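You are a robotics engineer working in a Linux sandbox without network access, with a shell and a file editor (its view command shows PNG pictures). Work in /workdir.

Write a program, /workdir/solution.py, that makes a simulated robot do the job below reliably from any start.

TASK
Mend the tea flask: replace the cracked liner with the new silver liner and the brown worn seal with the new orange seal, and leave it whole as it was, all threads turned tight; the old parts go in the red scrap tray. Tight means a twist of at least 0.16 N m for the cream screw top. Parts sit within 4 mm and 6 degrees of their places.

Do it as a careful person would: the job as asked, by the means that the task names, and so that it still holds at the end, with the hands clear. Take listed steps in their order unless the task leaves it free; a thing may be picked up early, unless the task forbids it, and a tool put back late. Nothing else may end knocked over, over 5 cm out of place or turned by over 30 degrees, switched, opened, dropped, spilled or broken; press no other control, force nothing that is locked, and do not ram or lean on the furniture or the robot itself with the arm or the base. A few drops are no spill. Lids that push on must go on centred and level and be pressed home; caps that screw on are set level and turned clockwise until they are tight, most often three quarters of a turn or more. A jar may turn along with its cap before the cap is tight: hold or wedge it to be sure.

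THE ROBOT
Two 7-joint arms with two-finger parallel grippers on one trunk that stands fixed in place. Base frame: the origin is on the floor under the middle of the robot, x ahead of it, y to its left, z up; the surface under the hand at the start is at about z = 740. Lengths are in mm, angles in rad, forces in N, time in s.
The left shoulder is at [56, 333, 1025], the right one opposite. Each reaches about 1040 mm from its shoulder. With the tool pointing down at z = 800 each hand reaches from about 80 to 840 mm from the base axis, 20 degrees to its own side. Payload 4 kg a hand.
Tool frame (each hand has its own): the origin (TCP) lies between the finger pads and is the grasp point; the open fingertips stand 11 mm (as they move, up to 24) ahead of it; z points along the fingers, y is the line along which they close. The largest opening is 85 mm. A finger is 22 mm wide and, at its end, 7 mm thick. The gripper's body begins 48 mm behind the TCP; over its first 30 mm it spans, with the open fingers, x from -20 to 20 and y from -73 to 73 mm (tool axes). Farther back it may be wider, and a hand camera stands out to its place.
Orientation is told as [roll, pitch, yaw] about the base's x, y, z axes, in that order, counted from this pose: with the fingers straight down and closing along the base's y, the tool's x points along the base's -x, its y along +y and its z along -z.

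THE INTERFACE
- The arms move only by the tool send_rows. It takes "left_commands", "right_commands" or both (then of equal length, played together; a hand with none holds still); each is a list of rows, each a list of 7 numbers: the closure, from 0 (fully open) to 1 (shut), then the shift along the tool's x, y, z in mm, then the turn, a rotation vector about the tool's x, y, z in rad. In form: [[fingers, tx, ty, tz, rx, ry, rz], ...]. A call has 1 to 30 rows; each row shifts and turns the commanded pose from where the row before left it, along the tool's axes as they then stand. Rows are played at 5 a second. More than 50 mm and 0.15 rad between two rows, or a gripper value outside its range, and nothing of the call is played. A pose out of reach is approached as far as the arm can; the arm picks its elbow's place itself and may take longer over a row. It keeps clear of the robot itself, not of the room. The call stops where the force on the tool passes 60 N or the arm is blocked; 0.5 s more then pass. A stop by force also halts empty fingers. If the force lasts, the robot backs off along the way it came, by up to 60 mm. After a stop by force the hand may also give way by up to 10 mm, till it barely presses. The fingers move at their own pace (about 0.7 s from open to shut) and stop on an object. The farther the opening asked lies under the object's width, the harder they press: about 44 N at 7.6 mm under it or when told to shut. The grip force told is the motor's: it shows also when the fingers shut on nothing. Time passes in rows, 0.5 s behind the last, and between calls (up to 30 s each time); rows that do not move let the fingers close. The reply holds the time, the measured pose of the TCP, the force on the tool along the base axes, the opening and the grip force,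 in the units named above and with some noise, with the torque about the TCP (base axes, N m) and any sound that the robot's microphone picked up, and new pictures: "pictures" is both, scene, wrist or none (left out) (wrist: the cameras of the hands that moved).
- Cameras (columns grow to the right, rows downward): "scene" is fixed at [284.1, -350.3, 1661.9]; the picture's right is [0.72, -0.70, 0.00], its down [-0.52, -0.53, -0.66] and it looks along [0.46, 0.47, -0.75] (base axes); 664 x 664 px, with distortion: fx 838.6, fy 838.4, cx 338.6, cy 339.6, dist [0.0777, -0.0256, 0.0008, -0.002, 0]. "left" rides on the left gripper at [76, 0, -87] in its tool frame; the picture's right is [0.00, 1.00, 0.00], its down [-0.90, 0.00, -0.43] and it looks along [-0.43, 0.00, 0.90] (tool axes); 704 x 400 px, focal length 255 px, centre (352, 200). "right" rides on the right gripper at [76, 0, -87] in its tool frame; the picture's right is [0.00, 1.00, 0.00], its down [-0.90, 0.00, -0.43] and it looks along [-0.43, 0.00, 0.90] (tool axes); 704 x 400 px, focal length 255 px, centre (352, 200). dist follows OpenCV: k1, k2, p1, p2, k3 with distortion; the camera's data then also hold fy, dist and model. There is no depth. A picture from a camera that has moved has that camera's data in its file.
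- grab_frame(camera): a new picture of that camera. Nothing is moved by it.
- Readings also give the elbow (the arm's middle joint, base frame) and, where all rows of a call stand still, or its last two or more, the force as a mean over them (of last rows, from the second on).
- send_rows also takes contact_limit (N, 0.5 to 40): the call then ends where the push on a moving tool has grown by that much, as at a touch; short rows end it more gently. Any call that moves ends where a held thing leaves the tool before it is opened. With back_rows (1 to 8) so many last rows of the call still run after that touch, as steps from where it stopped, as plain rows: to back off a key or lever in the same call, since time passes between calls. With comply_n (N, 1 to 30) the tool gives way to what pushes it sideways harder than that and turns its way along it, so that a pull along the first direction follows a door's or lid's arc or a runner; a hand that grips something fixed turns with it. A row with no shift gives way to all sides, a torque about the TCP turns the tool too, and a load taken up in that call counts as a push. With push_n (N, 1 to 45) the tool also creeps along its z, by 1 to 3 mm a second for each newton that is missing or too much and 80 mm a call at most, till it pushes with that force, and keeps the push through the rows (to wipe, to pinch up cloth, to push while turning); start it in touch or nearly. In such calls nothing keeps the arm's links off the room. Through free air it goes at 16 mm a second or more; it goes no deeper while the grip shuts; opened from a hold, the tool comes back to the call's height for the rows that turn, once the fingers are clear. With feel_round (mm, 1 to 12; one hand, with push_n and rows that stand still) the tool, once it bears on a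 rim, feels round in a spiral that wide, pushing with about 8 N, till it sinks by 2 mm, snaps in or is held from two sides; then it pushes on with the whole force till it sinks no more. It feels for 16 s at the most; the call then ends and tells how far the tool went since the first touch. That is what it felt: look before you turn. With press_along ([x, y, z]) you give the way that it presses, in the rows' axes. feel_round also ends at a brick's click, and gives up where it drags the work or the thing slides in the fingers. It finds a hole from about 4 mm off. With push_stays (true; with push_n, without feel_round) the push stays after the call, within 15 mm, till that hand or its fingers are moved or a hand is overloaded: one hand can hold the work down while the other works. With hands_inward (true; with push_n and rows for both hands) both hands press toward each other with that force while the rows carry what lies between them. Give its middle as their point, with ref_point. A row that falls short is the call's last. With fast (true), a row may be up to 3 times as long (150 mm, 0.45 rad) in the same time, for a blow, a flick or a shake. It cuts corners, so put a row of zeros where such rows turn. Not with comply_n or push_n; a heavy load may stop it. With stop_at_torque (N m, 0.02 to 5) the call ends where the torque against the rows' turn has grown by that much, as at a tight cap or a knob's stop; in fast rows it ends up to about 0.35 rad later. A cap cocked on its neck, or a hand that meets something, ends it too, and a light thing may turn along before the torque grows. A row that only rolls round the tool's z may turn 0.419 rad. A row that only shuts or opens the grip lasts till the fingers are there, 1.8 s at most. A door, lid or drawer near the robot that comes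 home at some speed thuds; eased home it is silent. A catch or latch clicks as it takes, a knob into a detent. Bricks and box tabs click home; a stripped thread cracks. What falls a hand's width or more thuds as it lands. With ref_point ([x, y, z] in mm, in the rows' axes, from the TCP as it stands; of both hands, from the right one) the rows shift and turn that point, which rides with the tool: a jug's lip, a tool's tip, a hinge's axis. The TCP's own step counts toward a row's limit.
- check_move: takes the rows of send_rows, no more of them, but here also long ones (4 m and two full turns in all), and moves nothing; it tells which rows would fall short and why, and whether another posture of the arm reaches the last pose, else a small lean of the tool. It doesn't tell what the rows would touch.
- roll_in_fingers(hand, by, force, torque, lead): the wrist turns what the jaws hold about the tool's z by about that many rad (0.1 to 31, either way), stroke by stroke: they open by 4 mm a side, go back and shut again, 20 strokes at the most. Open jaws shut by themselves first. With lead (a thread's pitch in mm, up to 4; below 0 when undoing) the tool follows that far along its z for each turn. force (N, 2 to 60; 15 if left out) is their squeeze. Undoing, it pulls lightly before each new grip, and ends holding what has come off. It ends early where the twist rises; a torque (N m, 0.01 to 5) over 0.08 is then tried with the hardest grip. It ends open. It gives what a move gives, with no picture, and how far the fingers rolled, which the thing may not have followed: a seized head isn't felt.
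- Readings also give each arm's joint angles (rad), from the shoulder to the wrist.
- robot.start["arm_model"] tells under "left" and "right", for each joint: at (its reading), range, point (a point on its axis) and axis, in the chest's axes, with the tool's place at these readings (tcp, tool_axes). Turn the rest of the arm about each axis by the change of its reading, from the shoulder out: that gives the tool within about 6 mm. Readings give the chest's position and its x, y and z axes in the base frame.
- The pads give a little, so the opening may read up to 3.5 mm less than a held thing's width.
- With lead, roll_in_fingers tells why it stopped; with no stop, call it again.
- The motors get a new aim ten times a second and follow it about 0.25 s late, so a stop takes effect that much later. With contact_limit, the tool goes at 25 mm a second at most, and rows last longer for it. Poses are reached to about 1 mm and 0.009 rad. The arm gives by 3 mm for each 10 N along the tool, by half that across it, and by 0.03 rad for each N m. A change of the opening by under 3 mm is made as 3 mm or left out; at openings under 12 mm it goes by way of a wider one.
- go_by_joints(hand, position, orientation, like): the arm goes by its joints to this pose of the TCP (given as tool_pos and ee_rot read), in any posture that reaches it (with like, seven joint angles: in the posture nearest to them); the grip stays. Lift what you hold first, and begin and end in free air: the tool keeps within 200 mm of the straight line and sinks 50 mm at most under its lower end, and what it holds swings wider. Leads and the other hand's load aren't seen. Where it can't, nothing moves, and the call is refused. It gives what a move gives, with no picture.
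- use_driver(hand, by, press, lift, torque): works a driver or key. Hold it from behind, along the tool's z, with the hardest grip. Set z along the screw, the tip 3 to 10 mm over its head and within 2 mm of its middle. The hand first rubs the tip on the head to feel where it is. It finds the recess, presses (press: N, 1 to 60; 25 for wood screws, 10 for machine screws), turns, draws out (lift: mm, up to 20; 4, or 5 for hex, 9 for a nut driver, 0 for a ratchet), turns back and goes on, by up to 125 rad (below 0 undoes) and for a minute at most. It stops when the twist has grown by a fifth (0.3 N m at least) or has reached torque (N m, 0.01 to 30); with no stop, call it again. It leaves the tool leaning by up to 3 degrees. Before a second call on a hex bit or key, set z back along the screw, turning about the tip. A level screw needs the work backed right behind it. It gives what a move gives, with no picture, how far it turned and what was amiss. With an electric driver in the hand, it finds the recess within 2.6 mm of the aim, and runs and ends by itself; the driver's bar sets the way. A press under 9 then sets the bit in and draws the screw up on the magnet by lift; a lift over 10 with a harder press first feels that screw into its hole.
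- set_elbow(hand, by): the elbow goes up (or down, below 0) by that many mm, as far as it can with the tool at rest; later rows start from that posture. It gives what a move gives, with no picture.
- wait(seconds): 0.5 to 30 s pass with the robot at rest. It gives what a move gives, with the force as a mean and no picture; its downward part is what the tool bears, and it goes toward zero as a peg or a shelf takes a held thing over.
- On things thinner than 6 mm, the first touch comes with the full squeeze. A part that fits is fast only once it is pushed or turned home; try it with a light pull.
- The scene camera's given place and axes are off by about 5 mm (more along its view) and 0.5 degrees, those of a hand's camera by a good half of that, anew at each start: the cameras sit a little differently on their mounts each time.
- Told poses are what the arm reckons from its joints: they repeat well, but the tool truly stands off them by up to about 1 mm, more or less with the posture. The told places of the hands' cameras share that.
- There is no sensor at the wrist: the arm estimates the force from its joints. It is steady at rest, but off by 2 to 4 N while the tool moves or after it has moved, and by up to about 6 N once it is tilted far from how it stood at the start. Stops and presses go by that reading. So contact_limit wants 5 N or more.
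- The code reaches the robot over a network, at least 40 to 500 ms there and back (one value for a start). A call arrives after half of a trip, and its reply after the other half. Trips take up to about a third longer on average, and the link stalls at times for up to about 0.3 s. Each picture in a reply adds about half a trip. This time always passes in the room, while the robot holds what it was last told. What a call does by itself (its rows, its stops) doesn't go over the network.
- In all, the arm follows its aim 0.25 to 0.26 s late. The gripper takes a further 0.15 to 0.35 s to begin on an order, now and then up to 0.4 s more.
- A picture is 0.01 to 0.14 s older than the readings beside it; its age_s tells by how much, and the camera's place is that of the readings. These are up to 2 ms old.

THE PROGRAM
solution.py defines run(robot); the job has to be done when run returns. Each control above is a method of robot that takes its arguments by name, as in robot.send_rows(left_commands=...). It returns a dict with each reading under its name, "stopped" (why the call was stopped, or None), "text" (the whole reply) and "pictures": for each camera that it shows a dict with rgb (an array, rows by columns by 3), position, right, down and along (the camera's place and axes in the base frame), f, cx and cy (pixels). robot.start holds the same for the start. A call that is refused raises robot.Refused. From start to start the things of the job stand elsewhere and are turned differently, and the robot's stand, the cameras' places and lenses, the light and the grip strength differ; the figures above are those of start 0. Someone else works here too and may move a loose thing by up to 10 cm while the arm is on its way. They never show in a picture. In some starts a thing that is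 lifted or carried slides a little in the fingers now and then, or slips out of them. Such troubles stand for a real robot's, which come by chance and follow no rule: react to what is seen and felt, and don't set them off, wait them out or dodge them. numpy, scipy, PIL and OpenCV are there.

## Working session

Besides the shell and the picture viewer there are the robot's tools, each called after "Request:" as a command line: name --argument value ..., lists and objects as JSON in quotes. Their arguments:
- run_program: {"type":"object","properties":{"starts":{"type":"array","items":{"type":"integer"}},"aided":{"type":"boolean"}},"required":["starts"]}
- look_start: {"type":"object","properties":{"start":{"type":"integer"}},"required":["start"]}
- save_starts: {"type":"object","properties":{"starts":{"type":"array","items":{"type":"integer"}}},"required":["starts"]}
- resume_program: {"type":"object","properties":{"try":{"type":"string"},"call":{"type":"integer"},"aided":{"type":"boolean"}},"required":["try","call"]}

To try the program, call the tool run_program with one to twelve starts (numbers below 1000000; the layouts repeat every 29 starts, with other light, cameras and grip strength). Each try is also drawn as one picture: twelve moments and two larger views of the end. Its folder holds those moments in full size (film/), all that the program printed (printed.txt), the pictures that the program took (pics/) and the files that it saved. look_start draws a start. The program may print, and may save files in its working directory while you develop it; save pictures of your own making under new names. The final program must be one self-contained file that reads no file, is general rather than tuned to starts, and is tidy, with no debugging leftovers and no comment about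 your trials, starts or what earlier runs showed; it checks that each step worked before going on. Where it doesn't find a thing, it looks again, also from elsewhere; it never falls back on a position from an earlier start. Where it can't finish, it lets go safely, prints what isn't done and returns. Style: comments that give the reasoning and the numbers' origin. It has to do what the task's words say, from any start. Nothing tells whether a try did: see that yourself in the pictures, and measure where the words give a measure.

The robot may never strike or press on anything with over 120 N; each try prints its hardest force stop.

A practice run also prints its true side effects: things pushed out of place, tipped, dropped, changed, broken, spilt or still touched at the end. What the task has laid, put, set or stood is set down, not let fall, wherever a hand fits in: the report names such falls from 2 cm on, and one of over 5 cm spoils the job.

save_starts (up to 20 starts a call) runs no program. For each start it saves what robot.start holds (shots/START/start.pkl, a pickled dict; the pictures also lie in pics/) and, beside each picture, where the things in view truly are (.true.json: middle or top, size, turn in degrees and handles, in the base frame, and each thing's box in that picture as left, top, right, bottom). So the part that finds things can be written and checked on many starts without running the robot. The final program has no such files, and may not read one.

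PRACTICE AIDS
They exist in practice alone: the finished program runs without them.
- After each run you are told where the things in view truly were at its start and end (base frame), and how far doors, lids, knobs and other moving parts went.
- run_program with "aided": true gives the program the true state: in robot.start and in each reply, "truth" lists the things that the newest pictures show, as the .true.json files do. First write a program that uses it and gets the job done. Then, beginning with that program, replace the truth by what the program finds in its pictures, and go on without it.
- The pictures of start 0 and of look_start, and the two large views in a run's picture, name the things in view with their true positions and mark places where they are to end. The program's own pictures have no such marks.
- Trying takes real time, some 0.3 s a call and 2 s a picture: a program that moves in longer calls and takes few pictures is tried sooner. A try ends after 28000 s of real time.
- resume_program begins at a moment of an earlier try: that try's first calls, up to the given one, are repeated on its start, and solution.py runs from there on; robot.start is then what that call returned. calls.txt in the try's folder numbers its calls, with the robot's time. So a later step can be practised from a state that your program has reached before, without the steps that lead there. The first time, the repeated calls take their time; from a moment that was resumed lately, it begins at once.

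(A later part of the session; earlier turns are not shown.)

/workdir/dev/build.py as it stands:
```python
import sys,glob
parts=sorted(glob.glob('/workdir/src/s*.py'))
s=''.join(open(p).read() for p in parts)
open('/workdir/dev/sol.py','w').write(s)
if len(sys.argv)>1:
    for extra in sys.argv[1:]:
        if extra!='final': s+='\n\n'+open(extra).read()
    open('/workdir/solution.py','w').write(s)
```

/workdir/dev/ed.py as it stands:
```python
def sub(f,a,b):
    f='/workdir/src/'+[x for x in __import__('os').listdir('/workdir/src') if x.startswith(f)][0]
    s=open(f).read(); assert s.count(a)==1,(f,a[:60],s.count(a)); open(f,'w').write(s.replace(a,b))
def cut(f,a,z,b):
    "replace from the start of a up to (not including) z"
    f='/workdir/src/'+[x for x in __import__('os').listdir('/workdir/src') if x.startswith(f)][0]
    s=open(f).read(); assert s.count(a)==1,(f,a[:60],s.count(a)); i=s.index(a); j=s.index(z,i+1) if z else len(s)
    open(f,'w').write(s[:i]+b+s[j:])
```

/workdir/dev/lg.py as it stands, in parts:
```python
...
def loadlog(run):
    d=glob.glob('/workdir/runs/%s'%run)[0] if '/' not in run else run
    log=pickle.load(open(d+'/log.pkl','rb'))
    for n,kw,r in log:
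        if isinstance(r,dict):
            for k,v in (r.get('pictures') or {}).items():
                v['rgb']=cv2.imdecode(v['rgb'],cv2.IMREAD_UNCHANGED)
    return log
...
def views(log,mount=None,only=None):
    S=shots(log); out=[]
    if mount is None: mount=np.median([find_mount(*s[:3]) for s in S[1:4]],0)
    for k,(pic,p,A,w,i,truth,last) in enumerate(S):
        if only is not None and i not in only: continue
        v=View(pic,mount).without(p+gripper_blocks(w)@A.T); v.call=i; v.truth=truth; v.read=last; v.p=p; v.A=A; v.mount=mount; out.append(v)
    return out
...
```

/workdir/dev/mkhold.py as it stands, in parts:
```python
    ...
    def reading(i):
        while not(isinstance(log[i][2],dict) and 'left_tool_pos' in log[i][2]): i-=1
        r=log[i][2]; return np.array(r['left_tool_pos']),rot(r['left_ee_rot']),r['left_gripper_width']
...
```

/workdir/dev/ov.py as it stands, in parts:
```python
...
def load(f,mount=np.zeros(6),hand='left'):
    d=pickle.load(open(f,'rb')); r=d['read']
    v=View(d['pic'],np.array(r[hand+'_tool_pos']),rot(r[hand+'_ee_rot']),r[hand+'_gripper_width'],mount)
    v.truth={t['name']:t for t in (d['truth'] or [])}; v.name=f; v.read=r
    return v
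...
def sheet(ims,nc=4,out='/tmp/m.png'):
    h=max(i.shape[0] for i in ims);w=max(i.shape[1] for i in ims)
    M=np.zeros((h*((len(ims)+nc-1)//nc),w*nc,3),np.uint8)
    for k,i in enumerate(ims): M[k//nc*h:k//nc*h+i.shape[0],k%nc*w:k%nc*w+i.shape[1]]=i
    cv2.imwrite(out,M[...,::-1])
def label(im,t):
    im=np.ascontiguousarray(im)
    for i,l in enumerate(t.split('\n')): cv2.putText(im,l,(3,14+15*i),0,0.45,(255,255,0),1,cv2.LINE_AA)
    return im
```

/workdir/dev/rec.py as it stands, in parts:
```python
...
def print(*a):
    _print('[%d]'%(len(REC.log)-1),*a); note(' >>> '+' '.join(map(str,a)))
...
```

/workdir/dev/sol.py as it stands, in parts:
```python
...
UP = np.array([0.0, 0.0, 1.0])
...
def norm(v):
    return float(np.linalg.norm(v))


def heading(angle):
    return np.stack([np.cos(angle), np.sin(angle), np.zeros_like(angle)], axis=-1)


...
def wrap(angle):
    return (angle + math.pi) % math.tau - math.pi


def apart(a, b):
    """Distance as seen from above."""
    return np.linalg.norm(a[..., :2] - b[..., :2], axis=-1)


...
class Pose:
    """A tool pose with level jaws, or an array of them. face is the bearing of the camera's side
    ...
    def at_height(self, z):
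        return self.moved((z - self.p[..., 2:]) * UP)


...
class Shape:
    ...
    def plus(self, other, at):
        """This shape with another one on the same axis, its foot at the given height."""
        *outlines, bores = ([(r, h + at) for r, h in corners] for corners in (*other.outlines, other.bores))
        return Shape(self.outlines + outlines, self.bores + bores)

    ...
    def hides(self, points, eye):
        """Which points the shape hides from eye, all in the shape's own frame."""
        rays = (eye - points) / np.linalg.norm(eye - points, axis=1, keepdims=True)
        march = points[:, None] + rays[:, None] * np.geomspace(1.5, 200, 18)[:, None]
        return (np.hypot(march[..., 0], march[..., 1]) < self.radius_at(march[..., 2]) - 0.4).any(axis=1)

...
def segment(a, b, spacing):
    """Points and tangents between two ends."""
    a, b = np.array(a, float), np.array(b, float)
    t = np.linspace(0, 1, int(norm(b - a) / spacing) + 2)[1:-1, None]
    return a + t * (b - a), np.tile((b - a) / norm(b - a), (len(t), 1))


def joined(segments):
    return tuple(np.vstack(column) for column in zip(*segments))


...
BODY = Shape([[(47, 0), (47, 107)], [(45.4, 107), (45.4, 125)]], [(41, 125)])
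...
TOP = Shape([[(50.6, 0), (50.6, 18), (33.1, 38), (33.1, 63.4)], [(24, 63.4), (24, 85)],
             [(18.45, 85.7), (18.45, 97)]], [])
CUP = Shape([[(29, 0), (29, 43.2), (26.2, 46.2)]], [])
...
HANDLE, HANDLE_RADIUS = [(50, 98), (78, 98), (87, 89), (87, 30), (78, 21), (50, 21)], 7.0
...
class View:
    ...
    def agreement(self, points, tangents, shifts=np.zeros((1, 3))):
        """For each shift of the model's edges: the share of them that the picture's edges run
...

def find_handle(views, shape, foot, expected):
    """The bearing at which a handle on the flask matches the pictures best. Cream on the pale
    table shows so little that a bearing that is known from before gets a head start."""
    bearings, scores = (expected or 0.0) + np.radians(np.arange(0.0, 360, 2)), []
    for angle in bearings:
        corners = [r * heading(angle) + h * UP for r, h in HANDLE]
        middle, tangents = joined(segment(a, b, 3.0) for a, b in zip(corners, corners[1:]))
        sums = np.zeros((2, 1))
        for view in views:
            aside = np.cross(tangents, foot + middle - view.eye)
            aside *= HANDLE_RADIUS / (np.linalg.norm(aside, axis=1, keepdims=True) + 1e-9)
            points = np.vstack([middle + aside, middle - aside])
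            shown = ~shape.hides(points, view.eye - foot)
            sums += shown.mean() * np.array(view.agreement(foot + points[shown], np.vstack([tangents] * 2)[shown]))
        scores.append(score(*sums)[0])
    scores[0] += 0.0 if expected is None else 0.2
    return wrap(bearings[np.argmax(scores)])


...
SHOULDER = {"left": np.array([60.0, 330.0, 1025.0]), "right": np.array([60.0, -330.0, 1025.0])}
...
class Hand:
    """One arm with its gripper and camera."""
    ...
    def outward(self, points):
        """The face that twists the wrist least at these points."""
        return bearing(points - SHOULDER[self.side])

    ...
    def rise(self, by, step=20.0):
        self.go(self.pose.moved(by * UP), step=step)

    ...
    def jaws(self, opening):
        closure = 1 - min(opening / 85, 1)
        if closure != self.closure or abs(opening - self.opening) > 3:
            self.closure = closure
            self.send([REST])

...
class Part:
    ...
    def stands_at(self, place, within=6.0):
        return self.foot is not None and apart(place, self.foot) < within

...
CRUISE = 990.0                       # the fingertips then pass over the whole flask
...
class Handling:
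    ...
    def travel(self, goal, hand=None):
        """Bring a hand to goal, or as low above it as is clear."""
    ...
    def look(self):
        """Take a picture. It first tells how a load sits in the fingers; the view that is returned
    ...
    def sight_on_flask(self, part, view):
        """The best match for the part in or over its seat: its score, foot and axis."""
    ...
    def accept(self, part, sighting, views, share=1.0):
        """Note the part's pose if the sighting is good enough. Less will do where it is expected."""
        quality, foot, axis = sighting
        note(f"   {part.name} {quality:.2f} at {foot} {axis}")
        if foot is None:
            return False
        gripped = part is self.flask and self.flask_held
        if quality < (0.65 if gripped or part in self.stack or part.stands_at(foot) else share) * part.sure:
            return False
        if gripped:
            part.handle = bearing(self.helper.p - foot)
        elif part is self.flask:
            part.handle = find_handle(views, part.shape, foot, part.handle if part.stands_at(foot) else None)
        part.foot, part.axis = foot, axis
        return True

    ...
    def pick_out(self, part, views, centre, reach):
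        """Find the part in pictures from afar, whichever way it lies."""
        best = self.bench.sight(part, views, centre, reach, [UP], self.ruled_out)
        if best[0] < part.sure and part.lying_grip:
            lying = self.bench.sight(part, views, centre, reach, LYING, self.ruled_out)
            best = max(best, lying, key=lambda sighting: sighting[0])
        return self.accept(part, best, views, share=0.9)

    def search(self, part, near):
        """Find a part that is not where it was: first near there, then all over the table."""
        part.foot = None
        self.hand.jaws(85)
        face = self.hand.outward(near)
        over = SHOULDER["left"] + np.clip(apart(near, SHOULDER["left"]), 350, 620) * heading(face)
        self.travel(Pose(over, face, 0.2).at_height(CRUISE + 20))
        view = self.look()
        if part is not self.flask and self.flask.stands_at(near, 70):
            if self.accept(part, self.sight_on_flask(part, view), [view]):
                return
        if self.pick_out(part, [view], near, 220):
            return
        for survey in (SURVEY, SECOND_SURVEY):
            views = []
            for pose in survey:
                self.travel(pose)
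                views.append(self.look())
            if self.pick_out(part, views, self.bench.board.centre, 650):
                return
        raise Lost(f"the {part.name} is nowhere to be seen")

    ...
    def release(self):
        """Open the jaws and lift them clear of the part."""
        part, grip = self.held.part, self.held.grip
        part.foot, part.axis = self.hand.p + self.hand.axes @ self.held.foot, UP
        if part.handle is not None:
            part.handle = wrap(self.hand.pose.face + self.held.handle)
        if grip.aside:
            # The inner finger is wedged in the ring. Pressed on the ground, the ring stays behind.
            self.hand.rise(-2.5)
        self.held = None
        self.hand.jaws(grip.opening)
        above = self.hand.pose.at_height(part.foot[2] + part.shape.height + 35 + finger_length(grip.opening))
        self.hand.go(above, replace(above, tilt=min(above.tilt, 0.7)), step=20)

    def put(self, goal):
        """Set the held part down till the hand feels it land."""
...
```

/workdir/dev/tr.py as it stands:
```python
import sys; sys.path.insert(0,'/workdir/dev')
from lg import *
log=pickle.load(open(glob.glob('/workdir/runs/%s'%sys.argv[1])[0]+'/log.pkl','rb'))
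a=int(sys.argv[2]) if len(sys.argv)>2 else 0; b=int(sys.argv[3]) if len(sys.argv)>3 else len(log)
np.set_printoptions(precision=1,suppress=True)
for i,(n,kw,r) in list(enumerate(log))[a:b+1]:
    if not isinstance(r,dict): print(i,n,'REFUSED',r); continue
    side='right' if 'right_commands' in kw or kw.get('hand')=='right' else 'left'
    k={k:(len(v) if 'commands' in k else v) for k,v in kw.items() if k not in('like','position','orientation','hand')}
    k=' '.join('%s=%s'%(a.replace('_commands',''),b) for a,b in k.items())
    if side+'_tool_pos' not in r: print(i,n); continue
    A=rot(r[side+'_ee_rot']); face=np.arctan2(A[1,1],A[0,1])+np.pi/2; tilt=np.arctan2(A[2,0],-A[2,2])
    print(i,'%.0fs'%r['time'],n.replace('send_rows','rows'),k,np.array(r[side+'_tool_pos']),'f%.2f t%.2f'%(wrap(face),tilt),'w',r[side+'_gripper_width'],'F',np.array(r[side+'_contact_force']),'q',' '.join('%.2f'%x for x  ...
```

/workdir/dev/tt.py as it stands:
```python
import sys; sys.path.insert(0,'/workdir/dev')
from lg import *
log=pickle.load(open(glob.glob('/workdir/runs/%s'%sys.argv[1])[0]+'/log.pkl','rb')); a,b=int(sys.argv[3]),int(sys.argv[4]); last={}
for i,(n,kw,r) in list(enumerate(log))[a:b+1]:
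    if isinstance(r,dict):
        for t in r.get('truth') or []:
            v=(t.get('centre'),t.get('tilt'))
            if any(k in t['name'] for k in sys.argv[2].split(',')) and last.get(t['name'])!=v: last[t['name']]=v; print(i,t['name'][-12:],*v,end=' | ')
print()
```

View /tmp/m.png

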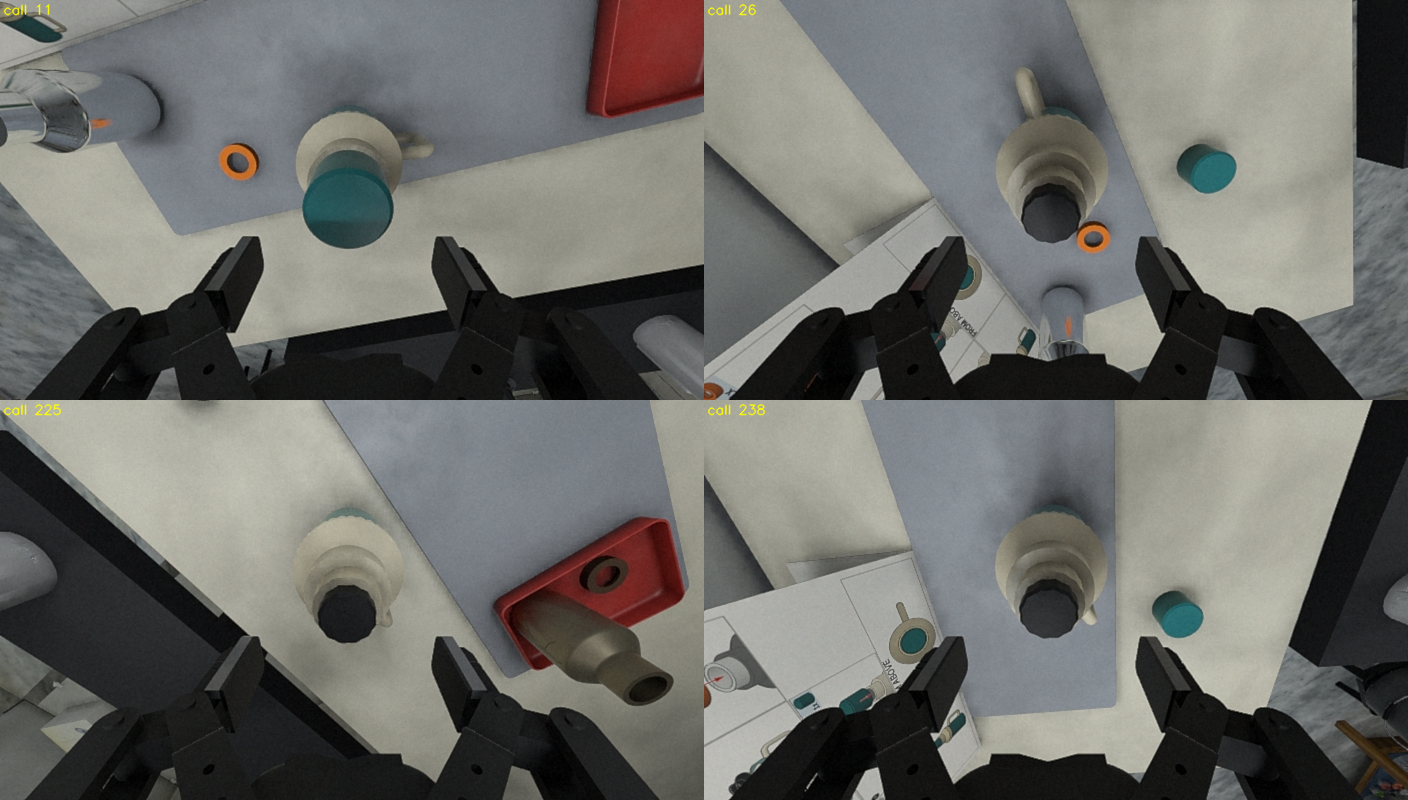

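```bash
cd /workdir; cat > dev/handles.py <<'E'
import sys,re; sys.path.insert(0,'/workdir/dev')
from lg import *
f=lambda s:np.array([float(x) for x in s.split()])
def curves(views,shape,foot,b0):
    out=[]
    for angle in b0+np.radians(np.arange(0.0,360,2)):
        corners = [r * heading(angle) + h * UP for r, h in HANDLE]
        middle, tangents = joined(segment(a, b, 3.0) for a, b in zip(corners, corners[1:]))
        sums = np.zeros((2, 1))
        for view in views:
            aside = np.cross(tangents, foot + middle - view.eye)
            aside *= HANDLE_RADIUS / (np.linalg.norm(aside, axis=1, keepdims=True) + 1e-9)
            points = np.vstack([middle + aside, middle - aside])
            shown = ~shape.hides(points, view.eye - foot)
            sums += shown.mean() * np.array(view.agreement(foot + points[shown], np.vstack([tangents] * 2)[shown]))
        out.append(sums[:,0])
    return np.array(out)
R=[]
runs=sorted(sum([glob.glob('/workdir/runs/%s*'%a) for a in sys.argv[2:]],[]))
for d in runs[int(sys.argv[1])::2]:
    log=loadlog(d)
    if len(log)<100: continue
    step=None;want=[]
    for l in open(d+'/notes.txt'):
        if '== ' in l: step=l.split('== ')[1].strip()
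        m=re.match(r'\[(\d+) \d+s\]\s+flask (\d\.\d\d) at \[(.*?)\]',l)
        if m and step in('find the things','take the cup off','get hold of the flask','stand the flask back','put the cup on'): want.append((int(m.group(1)),step,f(m.group(3))))
    V=views(log,only=[w[0] for w in want]+list(range(12)))
    for k,(i,step,foot) in enumerate(want):
        vs=[v for v in V if (v.call<=i if step=='find the things' else v.call==i)]
        if not vs or 'teal tea flask' not in vs[-1].truth: continue
        shape=BODY.plus(TOP,112)
        if step in('find the things','take the cup off') or k==len(want)-1: shape=shape.plus(CUP,175)
        if vs[-1].read['left_gripper_width']<70: continue
        R.append((d[-11:],i,step,curves(vs,shape,foot,np.radians(vs[-1].truth['teal tea flask']['yaw']))))
pickle.dump(R,open('/tmp/handles%s.pkl'%sys.argv[1],'wb'))
E
time (python3 dev/handles.py 0 036 038 040 & python3 dev/handles.py 1 036 038 040; wait)
cat > /tmp/h2.py <<'E'
import pickle,numpy as np
np.set_printoptions(precision=2,suppress=True,linewidth=200)
R=pickle.load(open('/tmp/handles0.pkl','rb'))+pickle.load(open('/tmp/handles1.pkl','rb'))
a=(np.arange(0,360,2)+180)%360-180; near=np.abs(a)<=4; far=np.abs(a)>12
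print(len(R))
for name,fn in [('old',lambda m,s:m/np.maximum(s,0.6))]+[('m-%.2f s'%c,lambda m,s,c=c:(m-c*s)/max(1,s.max())) for c in (0.05,0.1,0.15,0.2)]:
    out={}
    for run,i,step,c in R:
        sc=fn(c[:,0],c[:,1]); out.setdefault(step,[]).append((sc[near].max(),sc[far].max()))
    print(name)
    for k,v in out.items():
        v=np.array(v); print('  ',k,len(v),'true',np.percentile(v[:,0],[0,10,50]),'false',np.percentile(v[:,1],[50,90,100]),'margin',np.percentile(v[:,0]-v[:,1],[0,10,50]),'wrong',(v[:,0]<v[:,1]).sum())
E
python3 /tmp/h2.py
```

```text
214
old
   find the things 31 true [0.3  0.41 0.46] false [0.13 0.19 0.23] margin [0.2  0.28 0.32] wrong 0
   take the cup off 31 true [0.12 0.21 0.35] false [0.22 0.31 0.37] margin [-0.17 -0.03  0.1 ] wrong 6
   get hold of the flask 62 true [0.08 0.12 0.28] false [0.12 0.17 0.2 ] margin [-0.04  0.01  0.17] wrong 3
   stand the flask back 60 true [0.08 0.13 0.27] false [0.13 0.18 0.24] margin [-0.04 -0.01  0.14] wrong 8
   put the cup on 30 true [0.14 0.19 0.34] false [0.25 0.33 0.34] margin [-0.08 -0.02  0.11] wrong 5
m-0.05 s
   find the things 31 true [0.14 0.18 0.27] false [0.04 0.11 0.14] margin [0.09 0.14 0.22] wrong 0
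   take the cup off 31 true [0.06 0.15 0.28] false [0.12 0.17 0.21] margin [-0.08  0.01  0.13] wrong 3
   get hold of the flask 62 true [0.03 0.07 0.21] false [0.06 0.11 0.13] margin [-0.03  0.01  0.14] wrong 3
   stand the flask back 60 true [0.03 0.08 0.2 ] false [0.08 0.12 0.18] margin [-0.03 -0.01  0.12] wrong 7
   put the cup on 30 true [0.08 0.12 0.27] false [0.14 0.18 0.19] margin [-0.04  0.04  0.12] wrong 1
m-0.10 s
   find the things 31 true [0.12 0.14 0.24] false [0.01 0.08 0.09] margin [0.1  0.15 0.22] wrong 0
   take the cup off 31 true [0.02 0.11 0.24] false [0.09 0.16 0.19] margin [-0.11 -0.02  0.1 ] wrong 5
   get hold of the flask 62 true [-0.02  0.02  0.17] false [0.03 0.06 0.08] margin [-0.07 -0.01  0.15] wrong 9
   stand the flask back 60 true [-0.02  0.03  0.15] false [0.04 0.08 0.13] margin [-0.06 -0.01  0.11] wrong 7
   put the cup on 30 true [0.04 0.08 0.23] false [0.11 0.16 0.17] margin [-0.07  0.02  0.1 ] wrong 2
m-0.15 s
   find the things 31 true [0.1  0.11 0.2 ] false [-0.01  0.04  0.06] margin [0.09 0.15 0.21] wrong 0
   take the cup off 31 true [-0.03  0.06  0.19] false [0.08 0.14 0.18] margin [-0.14 -0.04  0.07] wrong 6
   get hold of the flask 62 true [-0.07 -0.03  0.12] false [0.01 0.04 0.05] margin [-0.11 -0.05  0.14] wrong 12
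   stand the flask back 60 true [-0.07 -0.02  0.1 ] false [0.02 0.04 0.08] margin [-0.1  -0.04  0.1 ] wrong 11
   put the cup on 30 true [-0.01  0.03  0.19] false [0.08 0.15 0.16] margin [-0.09 -0.    0.08] wrong 5
m-0.20 s
   find the things 31 true [0.07 0.09 0.17] false [-0.04 -0.01  0.02] margin [0.09 0.14 0.21] wrong 0
   take the cup off 31 true [-0.07  0.01  0.15] false [0.06 0.13 0.16] margin [-0.17 -0.07  0.07] wrong 9
   get hold of the flask 62 true [-0.12 -0.08  0.08] false [-0.01  0.03  0.04] margin [-0.15 -0.09  0.1 ] wrong 16
   stand the flask back 60 true [-0.12 -0.07  0.06] false [0.   0.03 0.05] margin [-0.14 -0.08  0.08] wrong 15
   put the cup on 30 true [-0.05 -0.01  0.14] false [0.06 0.13 0.14] margin [-0.12 -0.04  0.05] wrong 9
real	0m28.377s
user	0m52.861s
sys	0m1.342s
```

```bash
cd /workdir; cat dev/moved.py | head -30; timeout 500 python3 dev/moved.py 2>&1 | tail -12 | cut -c1-200
```

```text
import sys,glob,pickle,numpy as np
for d in sorted(sum([glob.glob('/workdir/runs/%s*'%a) for a in sys.argv[1:]],[])):
    try: log=pickle.load(open(d+'/log.pkl','rb'))
    except Exception: continue
    last={};grips=0;w=85
    for i,(n,kw,r) in enumerate(log):
        if not isinstance(r,dict): continue
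        if 'left_tool_pos' in r:
            p=np.array(r['left_tool_pos']); hold=r['left_grip_force']>3
            if hold: grips+=1
        for t in r.get('truth') or []:
            if 'centre' not in t: continue
            c=np.array(t['centre']);k=t['name']
            if k in last:
                c0,g0,j,y0=last[k]
                far=np.linalg.norm((c-p)[:2])>70 or not hold
                if np.linalg.norm(c-c0)>12 and (g0==grips or (j==i-1 and np.linalg.norm((c0-p0)[:2])>70)) or (k in('red scrap tray','grey painted board','flask leaflet') and np.linalg.norm(c-c0)>3): print(d.split('/')[-1],j,i,k,c0,'->',c,'yaw',y0,t['yaw'],'hand',p)
            last[k]=(c,grips,i,t['yaw'])
        p0=p
```

```bash
cd /workdir; timeout 550 python3 dev/moved.py 02 03 040 2>&1 | tail -20 | cut -c1-200
```

```text
036_start22 111 112 black collar [525.  87. 899.] -> [510. 580. 754.] yaw -90.0 -27.0 hand [512.  583.1 808. ]
036_start23 79 80 brown worn seal [548.   2. 758.] -> [548.   2. 798.] yaw -79.0 -79.0 hand [533.8 -17.1 820.6]
036_start26 130 131 black collar [629. 113. 763.] -> [608.  41. 763.] yaw -77.0 -77.0 hand [627.2 111.2 823.4]
038_start29 148 149 black collar [495. 639. 754.] -> [565. 698. 754.] yaw -24.0 -23.0 hand [492.7 639.9 817.3]
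038_start33 239 240 teal flask cup [450. 285. 763.] -> [433. 353. 763.] yaw -22.0 -22.0 hand [449.5 284.5 831.1]
038_start40 79 80 brown worn seal [606. 532. 748.] -> [606. 532. 787.] yaw -40.0 -40.0 hand [613.7 509.1 810.1]
040_start43 78 79 brown worn seal [668. 263. 756.] -> [669. 263. 795.] yaw -67.0 -67.0 hand [665.9 239.7 819. ]
040_start44 241 242 teal flask cup [425. 264. 763.] -> [427. 342. 763.] yaw -79.0 -80.0 hand [424.4 264.  831.7]
040_start45 79 80 brown worn seal [628. 455. 757.] -> [628. 455. 797.] yaw -49.0 -50.0 hand [633.3 431.4 820.5]
040_start45 91 92 brown worn seal [628. 455. 757.] -> [628. 455. 797.] yaw -50.0 -50.0 hand [632.8 430.9 820.7]
040_start45 103 104 brown worn seal [628. 455. 757.] -> [628. 454. 798.] yaw -50.0 -50.0 hand [633.4 430.2 821.5]
040_start45 115 116 brown worn seal [627. 454. 757.] -> [628. 454. 797.] yaw -50.0 -50.0 hand [633.5 430.5 821.3]
040_start45 127 128 brown worn seal [628. 455. 757.] -> [628. 455. 797.] yaw -50.0 -50.0 hand [633.4 431.1 820.5]
040_start45 139 140 brown worn seal [628. 455. 757.] -> [628. 455. 797.] yaw -50.0 -50.0 hand [633.  431.3 820.9]
040_start45 149 150 brown worn seal [627. 455. 757.] -> [628. 454. 797.] yaw -50.0 -50.0 hand [632.7 430.3 820.7]
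040_start45 151 152 brown worn seal [627. 459. 798.] -> [ 627.  459. 1038.] yaw -50.0 -50.0 hand [ 633.3  430.  1061.1]
040_start45 152 153 brown worn seal [ 627.  459. 1038.] -> [ 624.  475. 1044.] yaw -50.0 -50.0 hand [ 633.4  429.8 1061.1]
040_start45 153 154 brown worn seal [ 624.  475. 1044.] -> [626. 494. 802.] yaw -50.0 -51.0 hand [629.7 448.4 817.6]
040_start45 156 157 brown worn seal [622. 503. 808.] -> [591. 514. 756.] yaw -51.0 158.0 hand [ 628.2  449.2 1009.4]
040_start48 79 80 brown worn seal [564. 385. 757.] -> [564. 386. 797.] yaw -37.0 -37.0 hand [573.3 363.  820.4]
```

```bash
cd /workdir; python3 dev/tr.py 040_start45 70 96 | cut -c1-92; sed -n '/scrap the worn/,/^\[96 /p' runs/040_start45/notes.txt | head -16 | cut -c1-100; sed -n '/^\[142 /,/take the collar/p' runs/040_start45/notes.txt | cut -c1-100; python3 dev/tt.py 040_start45 "brown worn seal" 70 170 | cut -c1-1500
```

```text
70 196s rows left=1 [465.8  76.8 928.2] f-0.52 t-0.00 w 14.1 F [-2.   0.3  0.5] q 0.66 0.51 
71 198s rows left=4 [465.1  76.8 948.6] f-0.52 t-0.00 w 14.1 F [-0.1  1.3  0. ] q 0.65 0.48 
72 grab_frame
73 203s rows left=20 [633.9 431.2 801.6] f0.20 t0.00 w 14.1 F [0.2 0.8 0.2] q 0.00 0.90 0.34
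74 grab_frame
75 205s rows left=2 [632.8 431.4 801.5] f0.20 t0.01 w 14.1 F [-0.3  0.5  1.1] q -0.00 0.89 0
76 207s rows left=9 contact_limit=6.0 [633.4 431.4 781.3] f0.21 t0.01 w 14.1 F [-0.2  1.5  0
77 208s rows left=8 contact_limit=6.0 [633.5 431.4 781.3] f0.21 t0.01 w 14.1 F [-0.1  1.   0
78 209s rows left=2 [633.6 431.4 781.2] f0.21 t0.01 w 14.1 F [-1.9  0.8  4.7] q -0.01 0.92 0
79 210s rows left=1 [633.5 431.4 781.2] f0.21 t0.01 w 24.1 F [ 0.   1.  -0.4] q -0.01 0.92 0
80 212s rows left=5 [633.3 431.4 820.5] f0.20 t0.00 w 24.1 F [-1.3  0.5 -0.5] q 0.00 0.87 0.
81 grab_frame
82 214s rows left=1 [633.1 431.4 820.2] f0.20 t0.00 w 14.1 F [-1.3  0.6 -0.5] q 0.00 0.87 0.
83 215s rows left=4 [633.1 431.3 840.4] f0.20 t0.00 w 14.1 F [-1.5  1.  -1. ] q 0.00 0.84 0.
84 grab_frame
85 218s rows left=5 [633.4 431.  799.9] f0.21 t0.00 w 14.1 F [-0.5  1.   0.8] q -0.01 0.90 0
86 grab_frame
87 219s rows left=2 [632.8 430.3 799.8] f0.20 t0.01 w 14.1 F [-0.6  1.7  0.9] q -0.00 0.89 0
88 221s rows left=9 contact_limit=6.0 [632.4 430.6 781.2] f0.20 t0.01 w 14.1 F [-0.7  0.3  0
89 222s rows left=9 contact_limit=6.0 [632.7 430.5 781.2] f0.20 t0.01 w 14.1 F [-0.3 -0.1 -0
90 224s rows left=2 [632.7 430.5 781.2] f0.20 t0.01 w 14.1 F [-2.  -0.3  4.4] q -0.01 0.92 0
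91 225s rows left=1 [632.7 430.5 781.1] f0.20 t0.01 w 24.1 F [-0.4 -0.1 -1. ] q -0.01 0.92 0
92 227s rows left=5 [632.8 430.9 820.7] f0.20 t0.01 w 24.1 F [-1.1  0.2 -1.4] q -0.01 0.86 0
93 grab_frame
94 228s rows left=1 [632.8 430.9 820.8] f0.20 t0.01 w 14.1 F [-0.9  0.2 -1.4] q -0.01 0.86 0
95 230s rows left=4 [633.3 430.6 840.3] f0.20 t0.01 w 14.1 F [-0.3  0.7 -0.5] q -0.01 0.84 0
96 grab_frame
[64 185s]== scrap the worn seal
[67 191s]   flask 0.72 at [474.8  92.4 740.7] [-0.  0.  1.]
[67 191s]   worn seal 0.73 at [474.7  92.8 897.1] [0. 0. 1.]
[70 196s]   width 14.1
[72 198s]   in hand 0.71 [-0.  -0.1  0.1] [0.1 0.5]
[74 203s]   in hand 0.71 [ 0.1  0.2 -0.2] [-0. -0.]
[77 208s]   landed True [ 0.7 -0.   1.4]
[81 212s]   worn seal 0.30 at [605.9 463.9 749. ] [0. 0. 1.]
[82 214s]   CLINGS
[84 215s]   in hand 0.82 [-0.1  0.2 -0.5] [-0.2  0.7]
[86 218s]   in hand 0.72 [ 0.2  0.  -0.2] [-0.3  0.9]
[89 222s]   landed True [-0.2 -0.2  1.6]
[93 227s]   worn seal 0.31 at [597.8 445.7 749. ] [0. 0. 1.]
[94 228s]   CLINGS
[96 230s]   in hand 0.83 [-0.2  0.1 -0.5] [-0.2  0.8]
[142 286s]   CLINGS
[142 286s] >>> Trying again: the worn seal doesn't stay where it is put
[144 288s]   in hand 0.75 [ 0.1 -0.1 -1.2] [-0.1  0.9]
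[147 292s]   landed True [-0.5 -0.2  2. ]
[155 306s]   worn seal 0.31 at [620.9 511.2 749. ] [-0. -0.  1.]
[157 310s]   !! heard: thud
[158 310s]   worn seal 0.80 at [591.6 512.8 749. ] [-0. -0.  1.]
[161 314s]   worn seal 0.78 at [590.8 513.5 749.1] [ 0. -0.  1.]
[164 320s]   width 24.4
[171 333s]   landed True [ 0.5 -0.1  0.1]
[174 336s]   worn seal 0.74 at [740.3 -86.4 752.8] [0. 0. 1.]
[174 336s]== take the collar off
70 wn worn seal [475.0, 94.0, 903.0] 1 | 71 wn worn seal [474.0, 93.0, 923.0] 0 | 72 wn worn seal [474.0, 93.0, 924.0] 0 | 73 wn worn seal [630.0, 450.0, 777.0] 1 | 75 wn worn seal [629.0, 450.0, 776.0] 1 | 76 wn worn seal [629.0, 450.0, 756.0] 1 | 79 wn worn seal [628.0, 455.0, 757.0] 1 | 80 wn worn seal [628.0, 455.0, 797.0] 2 | 81 wn worn seal [628.0, 455.0, 796.0] 2 | 82 wn worn seal [629.0, 450.0, 796.0] 2 | 83 wn worn seal [629.0, 450.0, 816.0] 2 | 85 wn worn seal [629.0, 450.0, 775.0] 2 | 87 wn worn seal [629.0, 449.0, 776.0] 2 | 88 wn worn seal [628.0, 450.0, 757.0] 2 | 89 wn worn seal [629.0, 450.0, 757.0] 2 | 91 wn worn seal [628.0, 455.0, 757.0] 2 | 92 wn worn seal [628.0, 455.0, 797.0] 1 | 94 wn worn seal [629.0, 450.0, 796.0] 2 | 95 wn worn seal [629.0, 450.0, 816.0] 2 | 97 wn worn seal [628.0, 450.0, 776.0] 2 | 99 wn worn seal [629.0, 449.0, 776.0] 2 | 100 wn worn seal [629.0, 449.0, 757.0] 2 | 103 wn worn seal [628.0, 455.0, 757.0] 1 | 104 wn worn seal [628.0, 454.0, 798.0] 1 | 105 wn worn seal [628.0, 454.0, 797.0] 1 | 106 wn worn seal [629.0, 449.0, 797.0] 2 | 107 wn worn seal [629.0, 450.0, 817.0] 2 | 108 wn worn seal [630.0, 450.0, 817.0] 2 | 109 wn worn seal [628.0, 449.0, 774.0] 2 | 111 wn worn seal [629.0, 450.0, 775.0] 2 | 112 wn worn seal [628.0, 449.0, 757.0] 2 | 114 wn worn seal [629.0, 449.0, 757.0] 2 | 115 wn worn seal [627.0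, 454.0, 757.0] 1 | 116 wn worn seal [628.0, 454.0, 797.0] 1 | 118 wn worn seal [629.0, 449.0, 797.0] 2 | 119 wn worn seal [6
```

```bash
cd /workdir; cat > dev/t_cling.py <<'E'
def run(robot):
    h=Hand(robot,'left'); h.closure=1.0
    def show(tag):
        r=robot.grab_frame(camera='left'); t=[t for t in r['truth'] if 'worn' in t['name']]
        print(tag,np.round(h.p,1),h.opening,h.reading['left_contact_force'],t and t[0]['centre'])
    h.jaws(24); show('open')
    h.rise(-4); show('down')
    h.rise(40); show('up')
E
python3 dev/build.py dev/t_cling.py dev/rec.py
```

```text
(no output)
```

Request:
resume_program --try "040_start45" --call 77 --aided true

```text
start 45: the program ran to its end; ended at 212 s after 6 calls; force stops 0; side effects: fl jacket is still touched; picture: runs/041_start45/film.png
truly, at the start (base frame, mm): teal tea flask middle [708.0, 126.0, 811.0], turned -96.0 degrees; new silver liner middle [640.0, 293.0, 829.0], turned 72.0 degrees; new orange seal middle [738.0, 273.0, 756.0], turned -63.0 degrees; teal flask cup middle [710.0, 150.0, 947.0], turned -96.0 degrees; cream screw top middle [710.0, 150.0, 903.0], turned -96.0 degrees; scrap top [705.0, -104.0, 753.0], turned -90.0 degrees; red scrap tray middle [705.0, -104.0, 764.0], turned -90.0 degrees
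truly, at the end (base frame, mm): teal tea flask middle [474.0, 69.0, 802.0], turned -91.0 degrees; new silver liner middle [640.0, 293.0, 829.0], turned 72.0 degrees; black collar middle [475.0, 93.0, 879.0], turned -91.0 degrees; new orange seal middle [738.0, 273.0, 756.0], turned -63.0 degrees; teal flask cup middle [480.0, 300.0, 763.0], turned -84.0 degrees; cream screw top middle [479.0, 475.0, 782.0], turned 138.0 degrees; black stopper middle [479.0, 475.0, 822.0], turned 138.0 degrees; brown worn seal middle [628.0, 454.0, 756.0], turned -49.0 degrees; grey painted board middle [705.0, 201.0, 744.0], turned -90.0 degrees; red scrap tray middle [705.0, -104.0, 764.0], turned -90.0 degrees; flask leaflet middle [942.0, 481.0, 873.0], turned -90.0 degrees
[2] open [633.4 431.4 781.3] 24.1 [-0.1, 1.1, -0.4] [628.0, 455.0, 757.0]
[4] down [633.2 431.3 777. ] 24.1 [-2.0, 0.4, 0.5] [628.0, 454.0, 756.0]
[6] up [633.1 431.3 817.2] 24.1 [-1.7, 0.6, 0.1] [628.0, 454.0, 756.0]
```

```bash
cd /workdir; python3 - <<'E'
import sys; sys.path.insert(0,'/workdir/dev')
from ed import *
sub('s5','''        if grip.aside:
            # The inner finger is wedged in the ring. Pressed on the ground, the ring stays behind.
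            self.hand.rise(-2.5)
        self.held = None
        self.hand.jaws(grip.opening)
''','''        self.held = None
        self.hand.jaws(grip.opening)
        if grip.aside:
            # The inner finger stays wedged in the ring and would lift it. Pushed deeper, it slips free.
            self.hand.rise(-4)
''')
cut('s2','def find_handle',"    for angle in bearings",'''def find_handle(views, shape, foot):
    """The bearing at which a handle on the flask matches the pictures best."""
    bearings, scores = np.radians(np.arange(-180.0, 180, 2)), []
''')
sub('s2','''    scores[0] += 0.0 if expected is None else 0.2
    return wrap(bearings[np.argmax(scores)])''','''    return bearings[np.argmax(scores)]''')
sub('s5','''        elif part is self.flask:
            part.handle = find_handle(views, part.shape, foot, part.handle if part.stands_at(foot) else None)
''','''        elif part is self.flask and len(views) > 1:
            # In a single picture from above, the screw top may hide most of the handle.
            part.handle = find_handle(views, part.shape, foot)
''')
sub('s5','''        face = self.hand.outward(near)
        over = SHOULDER["left"] + np.clip(apart(near, SHOULDER["left"]), 350, 620) * heading(face)
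        self.travel(Pose(over, face, 0.2).at_height(CRUISE + 20))
        view = self.look()
        if part is not self.flask and self.flask.stands_at(near, 70):
            if self.accept(part, self.sight_on_flask(part, view), [view]):
                return
        if self.pick_out(part, [view], near, 220):
            return
''','''        if part is not self.flask:           # its handle needs more than one view
            face = self.hand.outward(near)
            over = SHOULDER["left"] + np.clip(apart(near, SHOULDER["left"]), 350, 620) * heading(face)
            self.travel(Pose(over, face, 0.2).at_height(CRUISE + 20))
            view = self.look()
            if self.flask.stands_at(near, 70) and self.accept(part, self.sight_on_flask(part, view), [view]):
                return
            if self.pick_out(part, [view], near, 220):
                return
''')
E
sed -n '/== fit the new/,/== screw the/p' runs/040_start51/notes.txt | grep -v "flask 0\|mouth" | cut -c1-100 | head -48;  python3 dev/tt.py 040_start51 "new orange seal" 185 215 | cut -c1-900 | sed 's/ orange seal//g'
```

```text
[185 422s]== fit the new seal
[188 430s]   new seal 0.94 at [607.4 462.1 746.8] [ 0. -0.  1.]
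[191 435s]   width 13.6
[193 437s]   in hand 0.72 [-1.9 -0.3 -1.2] [0.9 0.7]
[195 442s]   in hand 0.79 [-2.  -0.4 -0. ] [-0.2  2.1]
[197 445s]   in hand 0.65 [-2.2 -0.3 -4.3] [1.7 1.6]
[200 451s]   landed True [ 0.2 -0.8  8.2]
[203 455s]   in hand 0.76 [-2.3 -0.3 -3.5] [0.1 1.9]
[205 457s]   in hand 0.71 [-2.1 -0.2 -3.9] [0.9 1.8]
[208 463s]   landed True [-0.4 -0.5  7.9]
[211 467s]   in hand 0.76 [-2.2 -0.4 -6.4] [0.2 2.2]
[213 469s]   in hand 0.66 [-2.4 -0.2 -7.1] [1.9 1.5]
[216 475s]   landed True [ 1.1 -0.3 11. ]
[219 478s]   in hand 0.76 [-1.7 -0.2 -6.5] [-0.7  2. ]
[221 481s]   in hand 0.69 [-2.1 -0.  -6.6] [0.9 1.7]
[224 487s]   landed True [ 0.1 -0.7  9.4]
[227 490s]   in hand 0.72 [-2.8 -0.4 -6.5] [1.3 1.7]
[229 493s]   in hand 0.66 [-2.3 -0.1 -7.1] [0.7 1.7]
[232 498s]   landed True [ 0.  -0.4 11. ]
[235 502s]   in hand 0.74 [-2.6 -0.3 -6.1] [0.3 1.9]
[237 504s]   in hand 0.70 [-2.2 -0.1 -6.5] [0.7 1.7]
[240 510s]   landed True [ 0.7 -0.5 10.4]
[241 512s] >>> Trying again: the new seal doesn't come to rest
[243 516s]   in hand 0.65 [-1.6 -0.1 -6.5] [0.4 1.9]
[246 522s]   landed True [-0.1 -0.1  0.2]
[254 536s]   new seal 0.94 at [538.5 381.2 739.7] [ 0. -0.  1.]
[257 541s]   width 13.6
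[259 543s]   in hand 0.69 [-0.8 -0.1  0.9] [-0.1  0.5]
[261 548s]   in hand 0.78 [-1.6 -0.4 -0.1] [-0.4  2. ]
[263 550s]   in hand 0.73 [-1.  -0.2 -1.1] [0.3 1.7]
[266 556s]   landed True [ 0.1 -0.4  6.3]
[270 561s]   new seal 0.88 at [526.7  87.  895.2] [-0. -0.  1.]
[270 561s]   off [ 0.4  0.3 -0.2] lean 1.6
[274 568s]   pressed [ 1.3 -1.   0.5]
[277 571s]   new seal 0.91 at [527.1  86.6 896.6] [-0. -0.  1.]
[277 571s]   off [1.3 0.1 1.4] lean 2.0
[277 571s]== screw the top on tight
185  [609.0, 462.0, 756.0] 0 | 191  [608.0, 461.0, 757.0] 1 | 192  [608.0, 461.0, 777.0] 2 | 193  [608.0, 461.0, 776.0] 2 | 194  [477.0, 111.0, 940.0] 5 | 195  [477.0, 111.0, 939.0] 5 | 196  [526.0, 87.0, 945.0] 6 | 198  [525.0, 86.0, 945.0] 6 | 199  [526.0, 85.0, 912.0] 6 | 201  [525.0, 87.0, 945.0] 6 | 202  [477.0, 111.0, 940.0] 6 | 203  [478.0, 111.0, 940.0] 6 | 204  [526.0, 86.0, 940.0] 6 | 206  [525.0, 86.0, 941.0] 6 | 207  [525.0, 86.0, 912.0] 6 | 209  [526.0, 87.0, 940.0] 6 | 210  [477.0, 112.0, 943.0] 5 | 212  [526.0, 86.0, 941.0] 5 | 213  [526.0, 86.0, 942.0] 5 | 214  [527.0, 86.0, 942.0] 5 | 215  [528.0, 86.0, 915.0] 5 | 
```

```bash
cd /workdir; cat > /tmp/h.py <<'E'
import sys; sys.path.insert(0,'/workdir/dev')
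from lg import *
np.set_printoptions(precision=1,suppress=True)
log=loadlog('040_start51')
V=views(log,only=[193,195,197,203,205,211,213,243,259,261,263])
for v in V:
    t=v.truth['new orange seal']; print(v.call,v.A.T@(np.array(t['centre'])-v.p),t['tilt'],t['foot_top_z'],v.p,v.read['left_gripper_width'])
sheet([label(cv2.resize(v.rgb[120:330,230:500],None,fx=2,fy=2),'call %d'%v.call) for v in V if v.call in(193,195,197,205,213,263)],3)
E
python3 /tmp/h.py
```

```text
193 [ -0.2 -18.2  22.3] 2 [768.0, 784.0] [612.5 443.3 798.2] 13.6
195 [ -0.5 -19.2  22.2] 5 [930.0, 949.0] [468.4  93.9 961.3] 13.1
197 [ -0.3 -19.1  18.1] 6 [935.0, 955.0] [517.   70.1 963. ] 13.1
203 [  0.  -18.4  18. ] 6 [930.0, 949.0] [469.6  94.6 958. ] 13.1
205 [ -0.3 -18.7  18.6] 6 [930.0, 951.0] [517.4  69.4 958.6] 13.1
211 [ -0.5 -18.7  14.8] 5 [933.0, 952.0] [468.7  95.3 957.8] 13.1
213 [ -0.8 -18.7  14.8] 5 [931.0, 952.0] [517.8  69.1 956.7] 13.1
243 [ -0.2 -18.7  15.4] 5 [768.0, 788.0] [541.  363.4 793.4] 13.1
259 [ -0.8 -17.8  22.6] 1 [761.0, 776.0] [540.6 363.4 790.6] 13.6
261 [ -0.9 -18.2  19.9] 5 [931.0, 951.0] [470.3  94.4 960.9] 13.1
263 [ -0.9 -18.1  19.9] 6 [931.0, 951.0] [518.2  68.6 960.9] 13.1
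```

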